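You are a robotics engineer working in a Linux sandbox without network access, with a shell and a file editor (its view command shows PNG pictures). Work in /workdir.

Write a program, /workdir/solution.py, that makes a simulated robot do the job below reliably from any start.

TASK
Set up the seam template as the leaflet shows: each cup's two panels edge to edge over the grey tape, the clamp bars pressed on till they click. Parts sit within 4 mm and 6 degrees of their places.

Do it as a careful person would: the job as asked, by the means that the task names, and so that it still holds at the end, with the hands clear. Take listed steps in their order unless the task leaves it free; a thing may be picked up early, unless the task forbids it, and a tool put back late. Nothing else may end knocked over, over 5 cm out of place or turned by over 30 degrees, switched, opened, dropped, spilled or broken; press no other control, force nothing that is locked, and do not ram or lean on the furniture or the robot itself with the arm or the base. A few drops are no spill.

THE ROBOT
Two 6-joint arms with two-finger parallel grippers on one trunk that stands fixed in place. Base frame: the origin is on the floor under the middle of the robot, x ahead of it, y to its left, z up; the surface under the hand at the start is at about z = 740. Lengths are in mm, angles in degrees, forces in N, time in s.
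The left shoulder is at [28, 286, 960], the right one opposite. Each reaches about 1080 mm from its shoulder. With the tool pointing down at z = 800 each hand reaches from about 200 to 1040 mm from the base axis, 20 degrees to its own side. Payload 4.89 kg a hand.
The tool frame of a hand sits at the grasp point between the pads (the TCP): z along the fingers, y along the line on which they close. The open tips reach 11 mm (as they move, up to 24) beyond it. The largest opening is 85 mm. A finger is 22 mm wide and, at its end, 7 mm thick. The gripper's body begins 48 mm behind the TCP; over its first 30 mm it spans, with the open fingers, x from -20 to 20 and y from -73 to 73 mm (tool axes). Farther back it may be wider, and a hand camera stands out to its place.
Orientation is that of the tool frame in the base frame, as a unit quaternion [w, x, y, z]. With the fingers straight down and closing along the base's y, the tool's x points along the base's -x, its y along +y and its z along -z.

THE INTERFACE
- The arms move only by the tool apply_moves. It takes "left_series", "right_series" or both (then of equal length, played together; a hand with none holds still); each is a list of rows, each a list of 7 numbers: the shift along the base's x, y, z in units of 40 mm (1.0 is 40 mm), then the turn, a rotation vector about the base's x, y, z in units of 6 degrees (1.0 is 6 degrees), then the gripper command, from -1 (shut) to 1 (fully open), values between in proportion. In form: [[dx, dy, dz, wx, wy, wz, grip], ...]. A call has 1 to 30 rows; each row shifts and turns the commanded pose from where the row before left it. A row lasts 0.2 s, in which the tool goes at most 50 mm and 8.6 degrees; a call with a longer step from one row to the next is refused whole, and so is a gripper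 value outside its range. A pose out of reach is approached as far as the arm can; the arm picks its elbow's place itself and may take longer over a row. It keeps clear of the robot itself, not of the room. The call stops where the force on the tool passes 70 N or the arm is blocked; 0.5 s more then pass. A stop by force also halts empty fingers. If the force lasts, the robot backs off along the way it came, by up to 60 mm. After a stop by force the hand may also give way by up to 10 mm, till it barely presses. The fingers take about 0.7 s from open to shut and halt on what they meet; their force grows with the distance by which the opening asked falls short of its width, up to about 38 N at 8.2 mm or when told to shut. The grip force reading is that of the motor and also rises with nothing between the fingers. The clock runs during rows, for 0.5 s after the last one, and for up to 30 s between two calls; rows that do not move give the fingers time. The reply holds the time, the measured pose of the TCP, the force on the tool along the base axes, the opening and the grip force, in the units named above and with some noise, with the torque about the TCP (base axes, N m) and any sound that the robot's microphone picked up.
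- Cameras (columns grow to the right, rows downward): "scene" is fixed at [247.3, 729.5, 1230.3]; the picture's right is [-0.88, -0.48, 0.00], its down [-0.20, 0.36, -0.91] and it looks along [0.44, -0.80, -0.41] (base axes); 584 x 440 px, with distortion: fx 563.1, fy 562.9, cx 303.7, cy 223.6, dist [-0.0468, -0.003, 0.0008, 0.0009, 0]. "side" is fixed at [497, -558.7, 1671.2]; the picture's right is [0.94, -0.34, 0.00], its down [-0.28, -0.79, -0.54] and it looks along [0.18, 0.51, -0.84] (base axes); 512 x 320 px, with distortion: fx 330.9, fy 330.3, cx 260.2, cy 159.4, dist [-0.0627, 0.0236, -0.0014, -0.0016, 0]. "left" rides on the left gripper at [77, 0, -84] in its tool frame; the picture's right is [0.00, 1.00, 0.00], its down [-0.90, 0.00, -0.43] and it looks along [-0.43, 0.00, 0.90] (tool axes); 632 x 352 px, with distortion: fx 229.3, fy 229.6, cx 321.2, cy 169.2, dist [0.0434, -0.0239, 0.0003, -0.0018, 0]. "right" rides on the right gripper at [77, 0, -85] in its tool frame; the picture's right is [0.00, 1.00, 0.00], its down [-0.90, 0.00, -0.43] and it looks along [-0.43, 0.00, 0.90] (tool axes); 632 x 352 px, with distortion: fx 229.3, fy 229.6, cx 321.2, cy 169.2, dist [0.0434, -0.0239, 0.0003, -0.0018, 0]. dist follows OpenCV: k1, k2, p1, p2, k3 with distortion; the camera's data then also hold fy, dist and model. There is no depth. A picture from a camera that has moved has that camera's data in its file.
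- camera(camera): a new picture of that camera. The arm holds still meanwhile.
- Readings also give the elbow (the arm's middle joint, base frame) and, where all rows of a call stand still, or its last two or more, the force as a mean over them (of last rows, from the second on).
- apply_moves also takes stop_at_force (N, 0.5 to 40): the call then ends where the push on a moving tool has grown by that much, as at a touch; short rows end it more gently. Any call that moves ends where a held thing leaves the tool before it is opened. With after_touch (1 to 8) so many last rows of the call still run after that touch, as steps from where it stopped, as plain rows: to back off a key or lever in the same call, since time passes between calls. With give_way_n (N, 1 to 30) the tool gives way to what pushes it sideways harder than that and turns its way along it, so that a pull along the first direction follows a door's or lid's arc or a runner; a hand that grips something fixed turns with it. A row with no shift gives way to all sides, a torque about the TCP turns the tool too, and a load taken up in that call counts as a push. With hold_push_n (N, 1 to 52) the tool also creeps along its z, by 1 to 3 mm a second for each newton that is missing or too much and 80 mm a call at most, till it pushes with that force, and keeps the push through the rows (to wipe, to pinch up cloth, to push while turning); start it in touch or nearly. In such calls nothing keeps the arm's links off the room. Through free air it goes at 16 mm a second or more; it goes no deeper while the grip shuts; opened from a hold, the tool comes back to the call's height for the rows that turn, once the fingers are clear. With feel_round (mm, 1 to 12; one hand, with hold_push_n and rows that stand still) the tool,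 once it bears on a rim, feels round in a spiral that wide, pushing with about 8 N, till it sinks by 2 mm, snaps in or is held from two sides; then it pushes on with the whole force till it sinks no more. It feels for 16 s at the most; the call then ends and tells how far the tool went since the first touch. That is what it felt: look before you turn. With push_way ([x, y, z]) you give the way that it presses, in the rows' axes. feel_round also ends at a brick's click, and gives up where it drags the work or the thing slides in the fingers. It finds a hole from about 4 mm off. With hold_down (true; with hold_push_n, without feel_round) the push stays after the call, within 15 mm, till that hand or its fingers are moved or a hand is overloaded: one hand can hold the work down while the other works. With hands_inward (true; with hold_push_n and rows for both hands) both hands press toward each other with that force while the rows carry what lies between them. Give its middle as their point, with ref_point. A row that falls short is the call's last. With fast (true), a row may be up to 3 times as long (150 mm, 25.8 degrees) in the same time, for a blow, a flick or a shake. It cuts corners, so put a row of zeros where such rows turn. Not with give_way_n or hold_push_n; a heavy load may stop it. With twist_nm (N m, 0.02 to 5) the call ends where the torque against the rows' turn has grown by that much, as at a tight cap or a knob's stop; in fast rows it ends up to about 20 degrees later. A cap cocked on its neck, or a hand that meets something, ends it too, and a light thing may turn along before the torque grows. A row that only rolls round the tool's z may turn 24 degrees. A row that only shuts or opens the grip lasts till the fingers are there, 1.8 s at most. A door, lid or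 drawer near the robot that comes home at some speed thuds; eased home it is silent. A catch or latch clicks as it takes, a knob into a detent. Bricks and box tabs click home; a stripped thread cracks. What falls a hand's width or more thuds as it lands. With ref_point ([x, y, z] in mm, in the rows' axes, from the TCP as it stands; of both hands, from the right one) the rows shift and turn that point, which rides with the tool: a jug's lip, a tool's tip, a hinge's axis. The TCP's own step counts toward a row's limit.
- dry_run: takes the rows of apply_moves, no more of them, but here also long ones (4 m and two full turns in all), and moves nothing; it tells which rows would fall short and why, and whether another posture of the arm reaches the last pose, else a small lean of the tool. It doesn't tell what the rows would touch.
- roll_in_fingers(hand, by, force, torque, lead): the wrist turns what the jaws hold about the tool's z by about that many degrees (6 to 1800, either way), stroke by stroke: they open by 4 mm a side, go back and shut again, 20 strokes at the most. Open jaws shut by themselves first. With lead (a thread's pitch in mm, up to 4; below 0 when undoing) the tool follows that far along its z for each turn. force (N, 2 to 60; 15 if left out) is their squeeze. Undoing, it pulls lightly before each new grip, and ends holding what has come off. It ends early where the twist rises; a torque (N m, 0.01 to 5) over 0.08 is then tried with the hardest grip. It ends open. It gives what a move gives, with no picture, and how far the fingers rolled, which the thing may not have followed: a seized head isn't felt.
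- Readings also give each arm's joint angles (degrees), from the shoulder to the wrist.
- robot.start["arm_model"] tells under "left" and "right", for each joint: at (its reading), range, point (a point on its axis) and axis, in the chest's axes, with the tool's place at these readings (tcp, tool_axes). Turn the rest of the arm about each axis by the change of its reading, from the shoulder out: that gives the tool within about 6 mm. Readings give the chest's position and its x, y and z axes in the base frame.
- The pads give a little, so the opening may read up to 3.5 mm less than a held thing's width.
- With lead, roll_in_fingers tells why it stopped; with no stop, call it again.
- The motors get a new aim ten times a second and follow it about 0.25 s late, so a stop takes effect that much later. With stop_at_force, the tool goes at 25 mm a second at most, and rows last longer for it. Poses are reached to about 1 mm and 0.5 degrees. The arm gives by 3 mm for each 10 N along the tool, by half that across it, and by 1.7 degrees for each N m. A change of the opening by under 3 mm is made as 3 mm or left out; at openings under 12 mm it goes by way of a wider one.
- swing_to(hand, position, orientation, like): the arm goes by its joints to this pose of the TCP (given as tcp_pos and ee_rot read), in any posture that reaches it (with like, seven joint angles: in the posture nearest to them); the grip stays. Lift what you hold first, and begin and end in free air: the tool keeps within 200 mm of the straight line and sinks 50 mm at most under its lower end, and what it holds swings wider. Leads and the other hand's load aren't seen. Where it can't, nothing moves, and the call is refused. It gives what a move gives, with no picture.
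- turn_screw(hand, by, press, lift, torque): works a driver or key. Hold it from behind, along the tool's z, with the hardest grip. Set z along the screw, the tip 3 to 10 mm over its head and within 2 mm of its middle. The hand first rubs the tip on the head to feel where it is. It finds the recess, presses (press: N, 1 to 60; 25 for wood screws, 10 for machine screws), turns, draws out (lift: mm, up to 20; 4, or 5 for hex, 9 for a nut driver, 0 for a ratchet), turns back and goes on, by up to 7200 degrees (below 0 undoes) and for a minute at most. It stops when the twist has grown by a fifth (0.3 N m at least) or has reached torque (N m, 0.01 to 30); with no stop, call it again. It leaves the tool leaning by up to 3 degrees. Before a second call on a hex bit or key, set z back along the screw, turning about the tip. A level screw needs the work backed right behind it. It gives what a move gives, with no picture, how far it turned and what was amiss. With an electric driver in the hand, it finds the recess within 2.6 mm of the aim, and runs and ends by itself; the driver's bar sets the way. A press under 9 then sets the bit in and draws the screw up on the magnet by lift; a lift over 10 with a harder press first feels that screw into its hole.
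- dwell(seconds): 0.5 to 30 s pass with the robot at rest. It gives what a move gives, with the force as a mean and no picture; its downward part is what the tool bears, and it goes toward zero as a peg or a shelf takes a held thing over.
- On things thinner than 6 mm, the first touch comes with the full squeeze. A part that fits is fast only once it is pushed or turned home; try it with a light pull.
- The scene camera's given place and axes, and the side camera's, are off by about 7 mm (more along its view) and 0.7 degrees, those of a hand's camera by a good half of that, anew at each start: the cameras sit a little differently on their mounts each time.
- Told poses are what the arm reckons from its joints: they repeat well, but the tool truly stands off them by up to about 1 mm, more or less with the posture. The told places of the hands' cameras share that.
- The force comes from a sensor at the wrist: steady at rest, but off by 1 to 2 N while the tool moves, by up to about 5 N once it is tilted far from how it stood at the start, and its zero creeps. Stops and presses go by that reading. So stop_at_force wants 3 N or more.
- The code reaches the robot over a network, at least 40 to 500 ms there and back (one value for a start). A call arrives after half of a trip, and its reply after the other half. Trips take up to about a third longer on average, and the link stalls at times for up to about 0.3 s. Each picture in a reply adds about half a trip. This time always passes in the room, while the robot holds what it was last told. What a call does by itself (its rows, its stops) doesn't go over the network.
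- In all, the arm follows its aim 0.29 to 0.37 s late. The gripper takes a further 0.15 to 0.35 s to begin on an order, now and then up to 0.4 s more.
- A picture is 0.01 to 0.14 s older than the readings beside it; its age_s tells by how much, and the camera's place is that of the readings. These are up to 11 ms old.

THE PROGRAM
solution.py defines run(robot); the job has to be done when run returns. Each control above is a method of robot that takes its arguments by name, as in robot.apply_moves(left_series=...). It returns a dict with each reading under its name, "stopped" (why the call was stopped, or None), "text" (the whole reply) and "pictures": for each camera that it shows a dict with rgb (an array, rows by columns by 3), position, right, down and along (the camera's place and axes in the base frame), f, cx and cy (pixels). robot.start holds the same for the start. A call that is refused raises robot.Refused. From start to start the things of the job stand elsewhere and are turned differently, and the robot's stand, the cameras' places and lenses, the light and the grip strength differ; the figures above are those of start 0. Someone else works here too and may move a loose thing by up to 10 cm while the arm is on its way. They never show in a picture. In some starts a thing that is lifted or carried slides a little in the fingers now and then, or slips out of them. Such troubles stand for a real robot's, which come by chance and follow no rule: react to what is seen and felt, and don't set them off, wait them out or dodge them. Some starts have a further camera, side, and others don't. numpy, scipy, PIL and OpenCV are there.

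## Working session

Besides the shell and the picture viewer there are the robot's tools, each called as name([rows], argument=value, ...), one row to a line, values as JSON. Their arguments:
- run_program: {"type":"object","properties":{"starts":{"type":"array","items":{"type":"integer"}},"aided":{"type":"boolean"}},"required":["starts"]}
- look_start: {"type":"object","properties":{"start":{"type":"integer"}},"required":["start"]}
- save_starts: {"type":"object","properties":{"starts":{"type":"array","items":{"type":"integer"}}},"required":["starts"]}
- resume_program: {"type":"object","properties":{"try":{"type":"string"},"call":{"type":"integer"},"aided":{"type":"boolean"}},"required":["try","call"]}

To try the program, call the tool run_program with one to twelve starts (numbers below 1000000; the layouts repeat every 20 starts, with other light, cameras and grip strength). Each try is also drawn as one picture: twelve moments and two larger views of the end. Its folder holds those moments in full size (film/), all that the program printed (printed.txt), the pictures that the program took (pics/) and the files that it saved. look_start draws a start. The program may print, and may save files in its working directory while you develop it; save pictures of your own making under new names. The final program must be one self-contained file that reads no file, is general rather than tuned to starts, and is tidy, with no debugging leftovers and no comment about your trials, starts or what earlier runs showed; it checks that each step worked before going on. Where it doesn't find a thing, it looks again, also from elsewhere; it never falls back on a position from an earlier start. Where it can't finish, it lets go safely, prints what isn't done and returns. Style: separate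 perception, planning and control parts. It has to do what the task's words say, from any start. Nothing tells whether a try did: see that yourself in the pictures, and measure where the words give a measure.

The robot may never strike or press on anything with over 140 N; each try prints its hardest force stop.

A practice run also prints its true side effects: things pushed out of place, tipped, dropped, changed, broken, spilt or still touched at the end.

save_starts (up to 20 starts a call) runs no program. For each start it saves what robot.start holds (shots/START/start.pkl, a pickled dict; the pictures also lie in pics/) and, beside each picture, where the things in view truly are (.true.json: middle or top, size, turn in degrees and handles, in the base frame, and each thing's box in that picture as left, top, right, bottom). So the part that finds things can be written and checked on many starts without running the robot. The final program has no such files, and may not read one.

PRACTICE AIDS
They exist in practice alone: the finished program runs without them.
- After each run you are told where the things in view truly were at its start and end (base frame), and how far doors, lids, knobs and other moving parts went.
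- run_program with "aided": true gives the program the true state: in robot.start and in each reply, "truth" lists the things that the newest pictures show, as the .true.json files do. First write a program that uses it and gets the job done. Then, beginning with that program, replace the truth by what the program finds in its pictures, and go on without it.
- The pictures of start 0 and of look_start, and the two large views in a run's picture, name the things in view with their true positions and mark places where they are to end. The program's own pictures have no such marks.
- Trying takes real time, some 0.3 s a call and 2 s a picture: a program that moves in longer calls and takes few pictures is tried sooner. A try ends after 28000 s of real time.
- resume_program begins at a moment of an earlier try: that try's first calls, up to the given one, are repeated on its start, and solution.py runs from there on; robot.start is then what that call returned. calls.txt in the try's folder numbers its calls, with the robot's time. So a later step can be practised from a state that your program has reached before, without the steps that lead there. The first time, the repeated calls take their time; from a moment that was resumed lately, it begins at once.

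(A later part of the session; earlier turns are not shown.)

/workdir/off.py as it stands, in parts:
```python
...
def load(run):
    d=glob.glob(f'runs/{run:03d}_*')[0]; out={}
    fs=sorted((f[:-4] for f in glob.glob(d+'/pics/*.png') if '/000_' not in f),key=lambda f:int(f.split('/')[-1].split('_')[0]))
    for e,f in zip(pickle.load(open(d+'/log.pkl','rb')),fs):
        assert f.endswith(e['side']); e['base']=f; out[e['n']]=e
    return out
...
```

```bash
cd /workdir && ls runs/010_start6 && cut -c1-210 runs/010_start6/trace.txt | grep -v '^  #' | sed -n 1,260p
```

```text
calls.txt
film
film.png
log.pkl
pics
printed.txt
solution.py
trace.txt
> calibrate left
    mount [ 0.  -1.8  1.7] [ 0.24  0.33 -0.08] [785.0 54.2 755.8 | 0.1 t0.0] err 0.38 [(np.float64(1.0), 653), (np.float64(0.99), 552), (np.float64(0.99), 447), (np.float64(0.99), 573), (np.float64(0.99), 600)]
    update 9.8s template [784.3 54.2 755.8 | 0.2 t0.0]
      * 4 pink wide panel None -> [638.6 345.8 755.8 | -0.1 t0.0] err [-1.4 -1.7  0.3] yaw -0.1 tilt 0
      * 5 pink slim panel None -> [781.1 -169.9 769.7 | -2.6 t3.1] err [-14.8  24.8  15.2] yaw -2.6 tilt 0
      * 6 clamp bar None -> [624.3 -64.1 734.2 | 89.5 t3.1] err [  4.7 -13.7 -13.3] yaw -0.5 tilt 0
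      * 7 clamp bar None -> [622.8 211.8 747.8 | 95.8 t0.0] err [-0.2 -1.2  0.3] yaw -0.2 tilt 0
      * 8 clamp bar None -> [669.7 -66.0 731.5 | 88.8 t6.5] err [  8.6 -15.5 -16. ] yaw -1.2 tilt 0
      * 9 clamp bar None -> [662.4 158.8 747.8 | 90.2 t0.0] err [ 0.4 -1.2  0.3] yaw 0.2 tilt 0
      * 10 clamp bar None -> [579.8 -62.2 736.9 | 89.9 t2.0] err [  1.6 -11.9 -10.6] yaw -0.1 tilt 0
      * 11 clamp bar None -> [577.7 158.8 747.8 | 90.2 t0.0] err [-0.3 -1.2  0.3] yaw 0.2 tilt 0
    update 2.3s template [785.3 54.3 755.8 | 0.2 t0.0]
      * 0 black wide panel None -> [794.3 296.7 755.8 | 0.2 t0.0] err [-0.8 -0.8  0.3] yaw 0.2 tilt 0
      * 2 beige wide panel None -> [794.0 396.6 755.8 | 0.1 t0.0] err [-1.1 -0.9  0.3] yaw 0.1 tilt 0
    update 0.2s template [784.9 54.3 755.8 | 0.1 t0.0]
    update 0.2s template [785.0 54.3 755.8 | 0.1 t0.0]
    update 0.2s template [785.1 54.2 755.8 | 0.2 t0.0]
> calibrate right
    mount [ 3.7 -1.5 -3.1] [-0.28  0.54 -0.18] [785.5 54.7 755.1 | 0.1 t0.0] err 0.26 [(np.float64(0.95), 650), (np.float64(0.99), 564), (np.float64(0.92), 597), (np.float64(1.0), 431), (np.float64(0.99), 599)]
    update 4.9s template [785.4 54.6 755.1 | 0.1 t0.0]
      * 3 beige slim panel None -> [640.8 -244.6 755.1 | -0.0 t0.0] err [ 0.8 -0.1 -0.4] yaw -0.0 tilt 0
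      * 5 pink slim panel [781.1 -169.9 769.7 | -2.6 t3.1] -> None 
    update 3.3s template [785.4 54.7 755.1 | 0.1 t0.0]
      * 1 black slim panel None -> [795.9 -295.0 755.1 | 0.2 t0.0] err [ 1.  -0.5 -0.4] yaw 0.2 tilt 0
      * 5 pink slim panel None -> [795.4 -194.9 755.1 | 0.2 t0.0] err [ 0.5 -0.4 -0.4] yaw 0.2 tilt 0
      * 8 clamp bar [669.7 -66.0 731.5 | 88.8 t6.5] -> [662.3 -49.6 747.1 | 90.1 t0.0] err [ 0.3  0.4 -0.4] yaw 0.1 tilt 0
    update 0.1s template [785.4 54.8 755.1 | 0.1 t0.0]
    update 0.1s template [785.7 54.7 755.1 | 0.1 t0.0]
    update 0.1s template [785.5 54.6 755.1 | 0.1 t0.0]
> fetch black wide panel [0.0 128.0 0.0 | 0.0 t0.0]
> examine black wide panel left
    update 0.1s template [785.3 53.6 755.1 | 0.0 t0.0]
    locate black wide panel 1 [795.1 296.9 755.1 | 0.2 t0.0] on T [10.0 243.3 0.0 | 0.2 t0.0] sup 1.00/114 err [ 0.  -0.6 -0.4] yaw 0.2 tilt 0
    held black wide panel ('change [ 1.1 -0.6  0.5] [-1.2  0.2  1.1]', 'err [ 0.3 -0.7 -1.1] yaw 0.0 tilt 2')
    update 0.1s template [785.4 54.0 755.1 | 0.2 t0.0]
> set_down
> inspect black
    update 0.1s template [785.4 54.5 755.1 | 0.2 t0.0]
    locate black wide panel 1 [784.2 182.7 755.1 | -0.1 t0.0] on T [-0.8 128.3 -0.0 | -0.3 t0.0] sup 1.00/103 err [ 0.3  0.2 -0.4] yaw -0.1 tilt 0
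> fetch black slim panel [0.0 115.0 0.0 | 0.0 t0.0]
> examine black slim panel right
    update 0.1s template [785.0 54.9 755.1 | 0.2 t0.0]
    locate black slim panel 1 [795.4 -294.9 755.1 | 0.1 t0.0] on T [9.1 -349.8 -0.0 | -0.2 t0.0] sup 0.99/116 err [ 0.4 -0.4 -0.4] yaw 0.1 tilt 0
    held black slim panel ('change [ 0.6 -0.4  0.3] [0.6 0.3 0.2]', 'err [ 0.8 -0.6 -1.7] yaw 0.2 tilt 1')
    update 0.1s template [785.9 54.4 755.1 | 0.1 t0.0]
> set_down
> fetch black slim panel [0.0 115.0 0.0 | 0.0 t0.0]
> examine black slim panel left
    update 0.2s template [785.0 54.6 755.1 | 0.2 t0.0]
    locate black slim panel 1 [784.3 133.3 755.1 | 0.4 t0.0] on T [-0.5 78.6 0.0 | 0.3 t0.0] sup 1.00/116 err [-0.5 -0.2 -0.4] yaw 0.4 tilt 0
    held black slim panel ('change [ 0.3 -0.3  0.3] [ 0.3 -0.6 -0.3]', 'err [-0.2 -0.3 -1.5] yaw -0.2 tilt 0')
    locate black wide panel 1 [784.2 183.2 755.1 | -0.3 t2.1] on T [-0.5 128.7 -0.0 | -0.4 t2.1] sup 1.00/81 err [0.3 0.5 0.5] yaw -0.3 tilt 0
    update 0.2s template [785.0 54.4 755.1 | 0.1 t0.0]
> set_down
> inspect black
    update 0.1s template [785.2 54.7 755.1 | 0.2 t0.0]
    locate black wide panel 1 [784.0 183.0 755.1 | 0.0 t0.0] on T [-0.8 128.3 -0.0 | -0.1 t0.0] sup 1.00/103 err [-0.   0.5 -0.4] yaw 0.0 tilt 0
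    locate black slim panel 1 [784.6 169.9 755.1 | 0.3 t0.0] on T [-0.2 115.2 0.0 | 0.2 t0.0] sup 0.99/116 err [-0.2  0.4 -0.4] yaw 0.3 tilt 0
> push_seam_shut black
> inspect black
    update 0.1s template [785.2 54.6 755.1 | 0.1 t0.0]
    locate black wide panel 1 [784.1 183.0 755.1 | 0.8 t0.0] on T [-0.8 128.4 -0.0 | 0.7 t0.0] sup 1.00/57 err [-0.3 -0.5 -0.4] yaw 0.8 tilt 0
    locate black slim panel 1 [785.5 183.5 755.1 | -0.2 t0.0] on T [0.6 128.8 -0.0 | -0.4 t0.0] sup 1.00/51 err [-0.6 -0.  -0.4] yaw -0.2 tilt 0
> fetch beige wide panel [0.0 -2.0 0.0 | 0.0 t0.0]
> examine beige wide panel left
    update 0.1s template [785.2 54.4 755.1 | 0.1 t0.0]
    locate beige wide panel 1 [794.4 397.8 755.1 | 0.2 t0.0] on T [9.8 343.3 0.0 | 0.1 t0.0] sup 1.00/112 err [-0.7  0.3 -0.4] yaw 0.2 tilt 0
    held beige wide panel ('change [-0.6  0.1 -0.1] [ 1.2 -1.1  0.2]', 'err [-0.8  0.8 -0.4] yaw 0.1 tilt 0')
    update 0.1s template [785.2 54.4 755.1 | 0.2 t0.0]
> set_down
> inspect beige
    update 0.1s template [785.2 54.9 755.1 | 0.2 t0.0]
    locate beige wide panel 1 [786.8 52.7 754.1 | 0.1 t0.7] on T [1.7 -2.2 -1.0 | -0.1 t0.7] sup 1.00/102 err [-0.2  0.2 -1.6] yaw 0.1 tilt 0
    locate beige wide panel 2 [786.3 52.7 755.1 | 0.1 t0.0] on T [1.2 -2.2 -0.0 | -0.1 t0.0] sup 0.95/200 err [-0.7  0.2 -0.4] yaw 0.1 tilt 0
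> fetch beige slim panel [0.0 -15.0 0.0 | 0.0 t0.0]
> examine beige slim panel right
    update 0.1s template [785.1 56.3 755.1 | 0.1 t0.0]
    locate beige slim panel 1 [640.2 -244.0 755.1 | 0.0 t0.0] on T [-145.2 -300.1 0.0 | -0.1 t0.0] sup 1.00/114 err [ 0.2  0.5 -0.4] yaw 0.0 tilt 0
    held beige slim panel ('change [ 0.  -0.   0.7] [ 2.1 -0.7  0.8]', 'err [ 1.1 -0.3 -1.5] yaw -0.0 tilt 2')
    update 0.1s template [785.9 54.9 755.1 | 0.1 t0.0]
> set_down
> inspect beige
    locate black slim panel 1 [785.8 184.8 755.1 | -0.4 t0.0] on T [0.3 129.9 -0.0 | -0.5 t0.0] sup 0.00/9 err [-0.3  1.3 -0.4] yaw -0.4 tilt 0
    update 0.5s template [785.8 54.9 755.1 | 0.1 t0.0]
      * 1 black slim panel [786.4 183.7 755.1 | -0.3 t0.0] -> [785.0 183.9 755.1 | -3.9 t0.0] err [-2.4  0.5 -0.4] yaw -3.9 tilt 0
    locate beige wide panel 1 [787.3 52.3 753.7 | 0.0 t1.8] on T [1.6 -2.6 -1.4 | -0.1 t1.8] sup 1.00/96 err [ 0.3 -0.1 -2.5] yaw 0.0 tilt 0
    locate beige wide panel 2 [787.0 52.4 755.1 | -0.0 t0.0] on T [1.2 -2.5 -0.0 | -0.1 t0.0] sup 0.94/200 err [-0.  -0.1 -0.4] yaw -0.0 tilt 0
    locate beige slim panel 1 [785.9 39.6 755.1 | 0.4 t0.0] on T [0.1 -15.3 -0.0 | 0.3 t0.0] sup 1.00/113 err [ 0.1  0.1 -0.4] yaw 0.4 tilt 0
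> push_seam_shut beige
> inspect beige
    update 0.2s template [785.9 54.8 755.1 | 0.1 t0.0]
    locate beige wide panel 1 [786.9 52.8 755.1 | -0.2 t0.0] on T [1.0 -2.0 0.0 | -0.3 t0.0] sup 1.00/40 err [-0.   0.3 -0.4] yaw -0.2 tilt 0
    locate beige slim panel 1 [786.8 53.8 755.1 | -0.7 t0.0] on T [0.9 -1.0 -0.0 | -0.8 t0.0] sup 1.00/48 err [ 0.5  0.3 -0.4] yaw -0.7 tilt 0
> fetch pink wide panel [0.0 -132.0 0.0 | 0.0 t0.0]
> examine pink wide panel left
    update 0.1s template [785.9 54.8 755.1 | 0.1 t0.0]
    locate pink wide panel 1 [639.2 348.0 755.1 | 0.2 t0.0] on T [-146.1 293.4 0.0 | 0.1 t0.0] sup 1.00/112 err [-0.9  0.5 -0.4] yaw 0.2 tilt 0
    held pink wide panel ('change [-0.8  0.3 -0.4] [ 2.5 -0.8 -0. ]', 'err [-1.3  0.4 -0.8] yaw 0.3 tilt 3')
    update 0.1s template [784.6 55.2 755.1 | 0.2 t0.0]
> set_down
> inspect pink
    update 0.1s template [784.4 55.2 755.1 | 0.2 t0.0]
    locate pink wide panel 1 [786.3 -76.7 755.1 | 0.5 t0.0] on T [1.5 -132.0 -0.0 | 0.3 t0.0] sup 0.92/97 err [ 0.1  0.8 -0.4] yaw 0.5 tilt 0
> fetch pink slim panel [0.0 -145.0 0.0 | 0.0 t0.0]
> examine pink slim panel right
    update 0.1s template [785.1 55.2 755.1 | 0.1 t0.0]
    locate pink slim panel 1 [795.2 -194.4 755.1 | 0.0 t0.0] on T [9.5 -249.6 -0.0 | -0.1 t0.0] sup 1.00/114 err [ 0.2  0.1 -0.4] yaw 0.0 tilt 0
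    held pink slim panel ('change [0.2 0.2 0.6] [ 1.6 -0.4 -0.1]', 'err [ 0.4  0.2 -1.7] yaw 0.3 tilt 2')
    update 0.1s template [785.5 55.5 755.1 | 0.1 t0.0]
> set_down
> inspect pink
    update 0.2s template [785.5 55.1 755.1 | 0.1 t0.0]
    locate pink wide panel 1 [787.0 -77.1 755.1 | 0.3 t0.0] on T [1.2 -132.2 -0.0 | 0.2 t0.0] sup 0.94/94 err [ 0.9  0.4 -0.4] yaw 0.3 tilt 0
    locate pink slim panel 1 [785.4 -89.6 755.1 | 0.6 t0.0] on T [-0.4 -144.6 -0.0 | 0.5 t0.0] sup 1.00/113 err [ 0.6 -0.1 -0.4] yaw 0.6 tilt 0
> push_seam_shut pink
> inspect pink
    update 0.2s template [785.7 55.1 755.1 | 0.1 t0.0]
    locate pink wide panel 1 [787.0 -76.1 755.1 | 0.1 t0.0] on T [1.0 -131.1 -0.0 | -0.0 t0.0] sup 1.00/53 err [ 0.9 -0.6 -0.4] yaw 0.1 tilt 0
    locate pink slim panel 1 [786.4 -75.0 755.1 | -0.5 t0.0] on T [0.4 -130.1 -0.0 | -0.6 t0.0] sup 1.00/52 err [ 0.2  0.5 -0.4] yaw -0.5 tilt 0
> clamp black [0.0 152.0 5.0 | 0.0 t0.0]
> fetch clamp bar [0.0 152.0 5.0 | 0.0 t0.0]
> examine clamp bar left
    update 0.1s template [786.3 54.9 755.1 | 0.2 t0.0]
    locate clamp bar 1 [578.1 159.5 748.2 | 90.1 t0.6] on T [-207.8 105.3 -6.9 | 89.9 t0.6] sup 1.00/62 err [ 0.2 -0.5  0.7] yaw 0.1 tilt 0
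    locate clamp bar 2 [578.8 159.5 748.8 | 90.1 t7.4] on T [-207.2 105.3 -6.3 | 89.9 t7.4] sup 0.97/103 err [-0.5 -0.5  1.2] yaw 0.1 tilt 0
    held clamp bar ('change [ 0.9  0.8 -0.1] [-0.5 -0.2  0. ]', 'err [-0.3 -0.1 -0. ] yaw 0.2 tilt 3')
    update 0.1s template [785.3 55.1 755.1 | 0.1 t0.0]
      * 1 black slim panel [785.2 183.9 755.1 | -3.8 t0.0] -> [785.5 183.6 755.1 | -0.6 t0.0] err [-0.7  0.1 -0.4] yaw -0.6 tilt 0
> thread (0, 0) [785.6 207.7 793.9 | -179.9 t179.4]
> clamp black [0.0 108.0 5.0 | 0.0 t0.0]
> fetch clamp bar [0.0 108.0 5.0 | 0.0 t0.0]
> examine clamp bar left
    update 0.1s template [786.6 54.7 755.1 | 0.1 t0.0]
    locate clamp bar 1 [623.8 212.4 747.1 | 95.7 t0.0] on T [-162.5 158.1 -8.0 | 95.6 t0.0] sup 0.97/62 err [ 0.8 -0.6 -0.4] yaw -0.3 tilt 0
    held clamp bar ('change [ 0.9 -0.4  0.2] [ 0.1 -0.7  0.1]', 'err [-0.3  0.4 -0.1] yaw 0.4 tilt 1')
    update 0.1s template [785.2 55.8 755.1 | 0.2 t0.0]
> thread (1.5, 1.0) [785.9 163.4 793.6 | -179.9 t179.3]
left_tcp_pos: [786.2, 163.4, 795.2]
left_ee_rot: [-0.012, -0.001, 1.0, -0.002]
left_ft_force: [0.0, -0.8, 0.9]
left_mean force: [-2.53, -0.67, 4.92]
left_torque: [0.07, 0.12, 0.0]
left_finger_gap: 12.0
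left_gripper_force: 28.0
left_joint angles: [9.3, 49.7, 0.0, 70.2, 118.5, 89.6, 9.4]
left_elbow: [379.2, 361.1, 1235.0]
right_tcp_pos: [519.9, -420.0, 959.7]
right_ee_rot: [0.001, 0.001, 1.0, -0.002]
right_ft_force: [0.5, 0.3, -0.3]
right_mean force: [0.68, 0.63, -0.01]
right_torque: [-0.07, 0.08, 0.0]
right_finger_gap: 85.2
right_gripper_force: 0.1
right_joint angles: [-16.8, -0.9, 0.0, 118.8, 118.0, 90.2, -16.8]
right_elbow: [56.0, -410.9, 1384.9]
left joints allow a turn about the tool's z of: [180.0, -160.0]
the left tool went since the first touch: [-0.5, -0.5, -7.0]
chest position: [-0.1, -0.1, 959.9]
chest axes: [[1.0, 0.0, 0.0001], [0.0, 1.0, 0.0], [-0.0001, 0.0, 1.0]]
stopped in row 2 (left hand): it sank and bears again, or is held from two sides; the commanded pose is now the measured one
> clamp beige [0.0 22.0 5.0 | 0.0 t0.0]
> fetch clamp bar [0.0 22.0 5.0 | 0.0 t0.0]
> examine clamp bar left
    update 0.1s template [786.1 54.6 755.1 | 0.1 t0.0]
    locate clamp bar 1 [662.4 159.4 748.3 | 90.1 t0.4] on T [-123.5 105.0 -6.8 | 90.0 t0.4] sup 1.00/62 err [ 0.4 -0.5  0.8] yaw 0.1 tilt 0
    locate clamp bar 2 [663.0 159.5 748.9 | 90.1 t7.8] on T [-122.8 105.1 -6.2 | 90.0 t7.8] sup 0.98/102 err [-0.3 -0.5  1.3] yaw 0.1 tilt 0
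    held clamp bar ('change [ 0.7  0.9 -0.3] [-0.5  0.1  0.1]', 'err [-0.4 -0.5  0.7] yaw 0.1 tilt 5')
    update 0.1s template [784.8 55.4 755.1 | 0.2 t0.0]
> thread (0, 0) [786.2 78.0 794.2 | -179.9 t179.5]
> clamp beige [0.0 -22.0 5.0 | 0.0 t0.0]
> fetch clamp bar [0.0 -22.0 5.0 | 0.0 t0.0]
> examine clamp bar right
    update 0.1s template [784.8 54.9 755.1 | 0.1 t0.0]
    locate clamp bar 1 [578.3 -67.0 747.1 | 90.1 t0.0] on T [-206.7 -121.6 -8.0 | 90.0 t0.0] sup 0.48/62 err [  0.3 -17.   -0.4] yaw 0.1 tilt 0
    locate clamp bar 1 [578.3 -50.5 747.1 | 90.1 t0.0] on T [-206.6 -105.1 -8.0 | 90.0 t0.0] sup 0.98/62 err [ 0.3 -0.5 -0.4] yaw 0.1 tilt 0
> examine clamp bar right
    update 0.1s template [786.0 54.8 755.1 | 0.1 t0.0]
    locate clamp bar 1 [579.1 -50.4 747.1 | 90.1 t0.0] on T [-207.2 -104.8 -8.0 | 89.9 t0.0] sup 1.00/62 err [ 1.1 -0.4 -0.4] yaw 0.1 tilt 0
    held clamp bar ('change [ 6.1 -0.6  1.9] [ 0.5 -2.6  0.4]', 'err [-6.3  0.8 -0.1] yaw 0.3 tilt 0')
    update 0.1s template [785.7 55.2 755.1 | 0.1 t0.0]
    held clamp bar ('change [-6.4  0.5 -2.1] [-0.3  2.2 -0.2]', 'err [ 0.4 -0.2 -1.7] yaw 0.1 tilt 3')
    update 0.1s template [786.0 54.9 755.1 | 0.1 t0.0]
    held clamp bar ('change [ 7.2 -0.2  2. ] [ 0.1 -2.4  0.3]', 'err [-6.4  0.   0.3] yaw 0.4 tilt 1')
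    update 0.1s template [786.1 54.8 755.1 | 0.1 t0.0]
Trying again: the clamp bar doesn't stay over its place.
> recover
    update 0.4s template [785.6 54.8 755.1 | 0.1 t0.0]
      * 6 clamp bar [624.3 -64.1 734.2 | 89.5 t3.1] -> [641.8 -27.6 747.1 | 90.3 t0.0] err [ 1.8 -0.6 -0.4] yaw 0.3 tilt 0
> clamp beige [0.0 -22.0 5.0 | 0.0 t0.0]
> fetch clamp bar [0.0 -22.0 5.0 | 0.0 t0.0]
> examine clamp bar right
    update 0.1s template [785.6 55.2 755.1 | 0.2 t0.0]
    locate clamp bar 1 [580.8 -50.5 747.1 | 90.3 t0.0] on T [-205.1 -105.1 -8.0 | 90.2 t0.0] sup 1.00/62 err [ 0.8 -0.5 -0.4] yaw 0.3 tilt 0
    held clamp bar ('change [ 6.9 -0.2  1.9] [ 0.1 -3.   0.5]', 'err [-7.1  0.1  0.2] yaw 0.5 tilt 1')
    update 0.1s template [786.0 54.8 755.1 | 0.1 t0.0]
    held clamp bar ('change [-7.1  0.6 -2.2] [ 0.   2.5 -0.5]', 'err [ 0.8 -0.8 -1.2] yaw -0.4 tilt 3')
    update 0.1s template [786.1 54.7 755.1 | 0.1 t0.0]
    held clamp bar ('change [-0.  -0.5 -0.2] [ 0.3 -0.2  0.2]', 'err [ 0.6 -0.1 -1.8] yaw 0.3 tilt 1')
    update 0.1s template [785.8 54.7 755.1 | 0.1 t0.0]
> thread (-0.5, -1.8) [786.3 32.8 794.3 | 179.8 t179.2]
left_tcp_pos: [519.5, 419.1, 959.5]
left_ee_rot: [-0.002, 0.0, 1.0, 0.0]
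left_ft_force: [-0.2, 0.0, -1.5]
left_mean force: [-0.02, -0.01, -1.43]
left_torque: [-0.01, -0.03, -0.01]
left_finger_gap: 85.2
left_gripper_force: 0.0
left_joint angles: [-16.8, -0.8, 0.0, 118.6, 117.6, 90.0, -16.9]
left_elbow: [55.9, 412.0, 1385.2]
right_tcp_pos: [786.4, 32.5, 795.6]
right_ee_rot: [-0.003, -0.001, 1.0, 0.003]
right_ft_force: [0.3, 1.7, 1.7]
right_mean force: [-0.05, 2.98, 5.17]
right_torque: [-0.19, 0.01, 0.0]
right_finger_gap: 12.0
right_gripper_force: 28.0
right_joint angles: [22.8, 61.7, 0.0, 46.7, 108.1, 89.6, 22.7]
right_elbow: [401.9, -268.9, 1162.0]
right joints allow a turn about the tool's z of: [150.0, -190.0]
the right tool went since the first touch: [0.3, 0.3, -4.9]
chest position: [-0.1, -0.1, 959.9]
chest axes: [[1.0, 0.0, 0.0001], [0.0, 1.0, 0.0], [-0.0001, 0.0, 1.0]]
stopped in row 2 (right hand): it sank and bears again, or is held from two sides; the commanded pose is now the measured one
> clamp pink [0.0 -108.0 5.0 | 0.0 t0.0]
> fetch clamp bar [0.0 -108.0 5.0 | 0.0 t0.0]
> clear_way clamp bar [0.0 -108.0 5.0 | 0.0 t0.0]
> examine clamp bar
    update 0.0s template [786.0 54.8 755.1 | 0.1 t0.0]
    locate clamp bar 1 [641.0 -27.6 747.1 | 90.2 t0.0] on T [-145.2 -82.2 -8.0 | 90.1 t0.0] sup 1.00/62 err [ 1.  -0.6 -0.4] yaw 0.2 tilt 0
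> clear_way clamp bar [0.0 -108.0 5.0 | 0.0 t0.0]
> examine clamp bar
    update 0.1s template [786.0 54.7 755.1 | 0.1 t0.0]
    locate clamp bar 1 [662.9 -50.5 747.1 | 90.1 t0.0] on T [-123.3 -104.9 -8.0 | 90.0 t0.0] sup 1.00/62 err [ 0.9 -0.5 -0.4] yaw 0.1 tilt 0
> clear_way clamp bar [0.0 -108.0 5.0 | 0.0 t0.0]
Trying again: there is no way to take the clamp bar to its place.
> recover
    update 0.1s template [786.0 54.7 755.1 | 0.1 t0.0]
> clamp pink [0.0 -108.0 5.0 | 0.0 t0.0]
> fetch clamp bar [0.0 -108.0 5.0 | 0.0 t0.0]
> clear_way clamp bar [0.0 -108.0 5.0 | 0.0 t0.0]
> examine clamp bar
    update 0.1s template [786.2 55.0 755.1 | 0.1 t0.0]
    locate clamp bar 1 [641.2 -27.3 748.3 | 90.2 t0.2] on T [-145.1 -82.1 -6.8 | 90.1 t0.2] sup 1.00/62 err [ 1.2 -0.3  0.8] yaw 0.2 tilt 0
> clear_way clamp bar [0.0 -108.0 5.0 | 0.0 t0.0]
Trying again: there is no way to take the clamp bar to its place.
> recover
    update 0.1s template [786.1 54.5 755.1 | 0.1 t0.0]
> clamp pink [0.0 -108.0 5.0 | 0.0 t0.0]
> fetch clamp bar [0.0 -108.0 5.0 | 0.0 t0.0]
> clear_way clamp bar [0.0 -108.0 5.0 | 0.0 t0.0]
> examine clamp bar
    update 0.1s template [786.0 54.7 755.1 | 0.1 t0.0]
    locate clamp bar 1 [640.9 -27.6 747.6 | 90.3 t0.9] on T [-145.3 -82.1 -7.5 | 90.2 t0.9] sup 1.00/62 err [ 1.  -0.5  0.1] yaw 0.3 tilt 0
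    locate clamp bar 2 [640.5 -27.6 747.7 | 90.2 t4.9] on T [-145.7 -82.1 -7.4 | 90.1 t4.9] sup 0.93/136 err [ 1.3 -0.5  0.2] yaw 0.2 tilt 0
> clear_way clamp bar [0.0 -108.0 5.0 | 0.0 t0.0]
Trying again: there is no way to take the clamp bar to its place.
> recover
    update 0.1s template [785.9 54.8 755.1 | 0.1 t0.0]
> clamp pink [0.0 -108.0 5.0 | 0.0 t0.0]
> fetch clamp bar [0.0 -108.0 5.0 | 0.0 t0.0]
```

View /workdir/runs/010_start6/film.png

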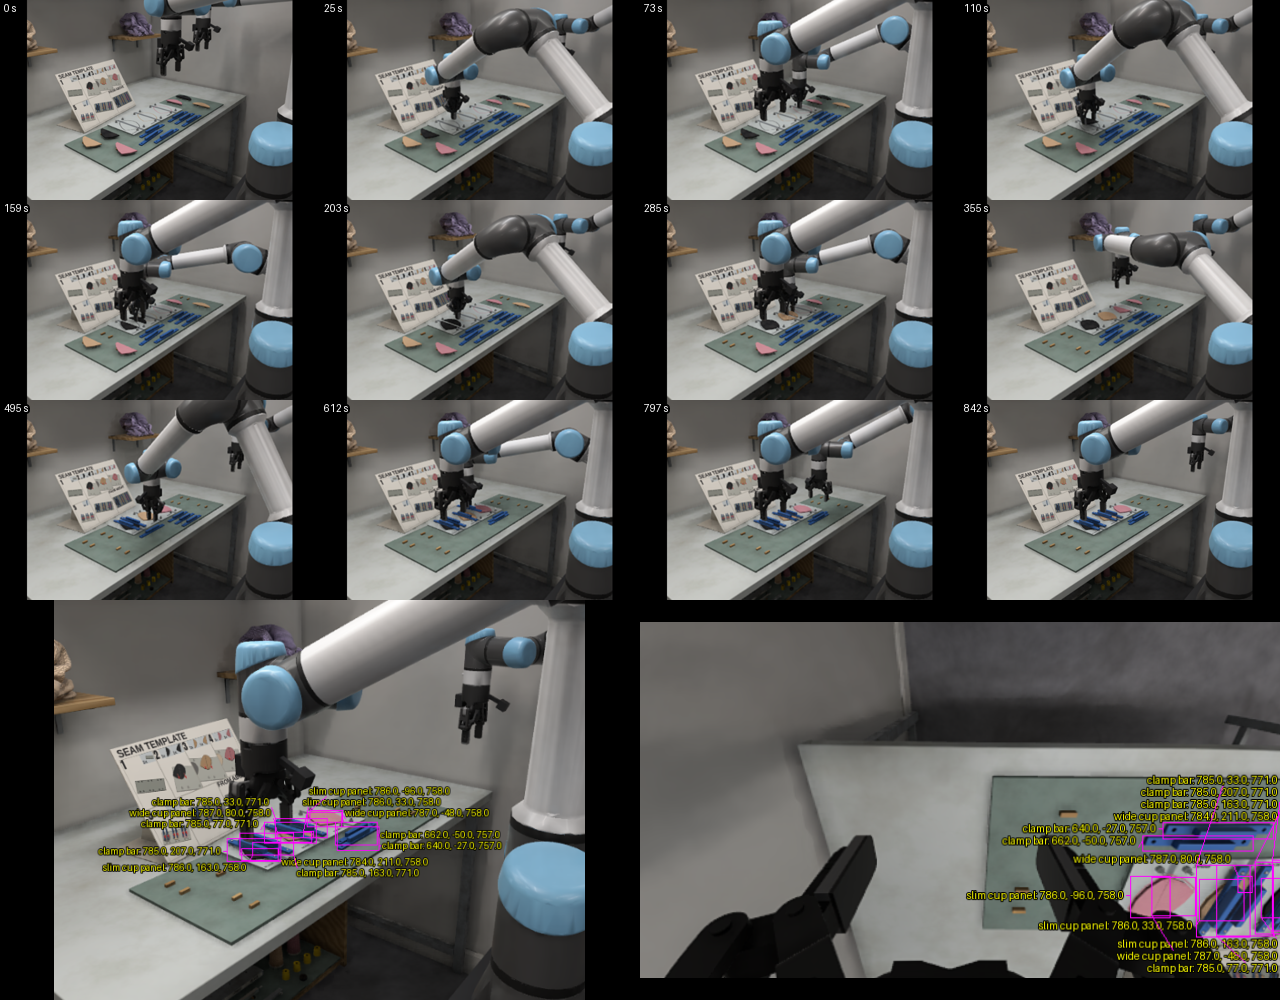

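```bash
cd /workdir && cat > t13.py <<'E'
import pickle,sys,numpy as np
for run in sys.argv[1:]:
    L=pickle.load(open(f'runs/{run}/log.pkl','rb'))
    seen={}
    for e in L:
        if not e['truth']: continue
        bars=sorted((tuple(np.round(t['centre']).astype(int).tolist())+(round(t['yaw']),t['tilt']) for t in e['truth'] if 'clamp' in t['name'] and t['centre'][2]<762))
        if bars!=seen.get('b'): print(e['n'],e['side'],bars)
        seen['b']=bars
E
python t13.py 010_start6 | cut -c1-220 | head -50; cat runs/010_start6/printed.txt | tail -5; cat off.py
```

```text
3 left [(578, -50, 757, 0, 0), (578, 160, 757, 0, 0), (620, -50, 757, 0, 0), (623, 213, 757, -174, 0), (662, -50, 757, 0, 0), (662, 160, 757, 0, 0)]
198 left [(578, -50, 757, 0, 0), (620, -50, 757, 0, 0), (623, 213, 757, -174, 0), (662, -50, 757, 0, 0), (662, 160, 757, 0, 0)]
213 left [(578, -50, 757, 0, 0), (620, -50, 757, 0, 0), (662, -50, 757, 0, 0), (662, 160, 757, 0, 0)]
232 left [(578, -50, 757, 0, 0), (620, -50, 757, 0, 0), (662, -50, 757, 0, 0)]
250 right [(640, -27, 757, 0, 0), (662, -50, 757, 0, 0)]
263 right [(580, -50, 757, 0, 0), (640, -27, 757, 0, 0), (662, -50, 757, 0, 0)]
272 right [(640, -27, 757, 0, 0), (662, -50, 757, 0, 0)]
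Trying again: there is no way to take the clamp bar to its place.
Trying again: there is no way to take the clamp bar to its place.
Not done: a bar on the pink cup, a bar on the pink cup.
FINAL [('black', [-1.1, -1.6, 0.7], [0.2, -1.6, -0.8]), ('beige', [1.1, -2.0, -0.3], [0.6, -1.1, -0.8]), ('pink', [1.0, -1.2, 0.1], [0.5, -0.1, -0.3])]
calls 429 pictures 109 robot s 842.3 real s 571 cpu 58
import importlib,json,pickle,glob,sys
from core import *
import core
np.set_printoptions(precision=2,suppress=True,linewidth=200)
def load(run):
    d=glob.glob(f'runs/{run:03d}_*')[0]; out={}
    fs=sorted((f[:-4] for f in glob.glob(d+'/pics/*.png') if '/000_' not in f),key=lambda f:int(f.split('/')[-1].split('_')[0]))
    for e,f in zip(pickle.load(open(d+'/log.pkl','rb')),fs):
        assert f.endswith(e['side']); e['base']=f; out[e['n']]=e
    return out
def view(e,cam=None):
    p=json.load(open(e['base']+'.json')); p['rgb']=cv2.imread(e['base']+'.png')[:,:,::-1].copy()
    c=Camera.__new__(Camera); vars(c).update(cam or e['cam']); return View(p,c,e['gap'])
def scene(e):
    s=Scene(); s.template=e['template']
    for p,(P,h,c) in zip(s.parts,e['parts']): p.pose,p.held,p.clamped=P,h,c
    return s
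def ff(P): return 'None' if P is None else '[%.1f %.1f %.1f | %.1f t%.1f]'%(*P[:3,3],yaw_of(P),tilt_of(P))
def crop(v,part,pose,fit=None,Z=4,pad=10):
    im=cv2.resize((np.clip(v.rgb,0,1.2)**.7*220).astype(np.uint8)[:,:,::-1],None,fx=Z,fy=Z,interpolation=cv2.INTER_CUBIC)
    pts=silhouette(part.shape.prisms,carry(inv(pose),v.pose[:3,3]))[0]; px=v.project(carry(pose,pts))
    for q in px: cv2.circle(im,tuple(np.int32((q+.5)*Z)),1,(0,255,0),-1)
    if fit is not None:
        for q in fit.edges[0].pixels: cv2.circle(im,tuple(np.int32((q+.5)*Z)),2,(0,0,255),-1)
    a=np.maximum(np.int32((px.min(0)-pad)*Z),0); b=np.int32((px.max(0)+pad)*Z)
    return im[a[1]:b[1],a[0]:b[0]]
def save(ims,name='tmp/a.png',nc=99):
    rows=[]
    for k in range(0,len(ims),nc):
        r=ims[k:k+nc]; H=max(i.shape[0] for i in r); rows.append(np.hstack([np.pad(i,((0,H-i.shape[0]),(0,4),(0,0))) for i in r]))
    W=max(r.shape[1] for r in rows); cv2.imwrite(name,np.vstack([np.pad(r,((0,4),(0,W-r.shape[1]),(0,0))) for r in rows]))
def tposes(e,shape):
    out=[]
    for t in e['truth']:
        if t['name'].split()[0]==shape.name.split()[0]:
            o=shape.prisms[0].outline; c=(o.min(0)+o.max(0))/2
            out.append(frame(*t['centre'][:2],t['foot_top_z'][0],t['yaw']+90)@frame(-c[0],-c[1]))
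    return out
```

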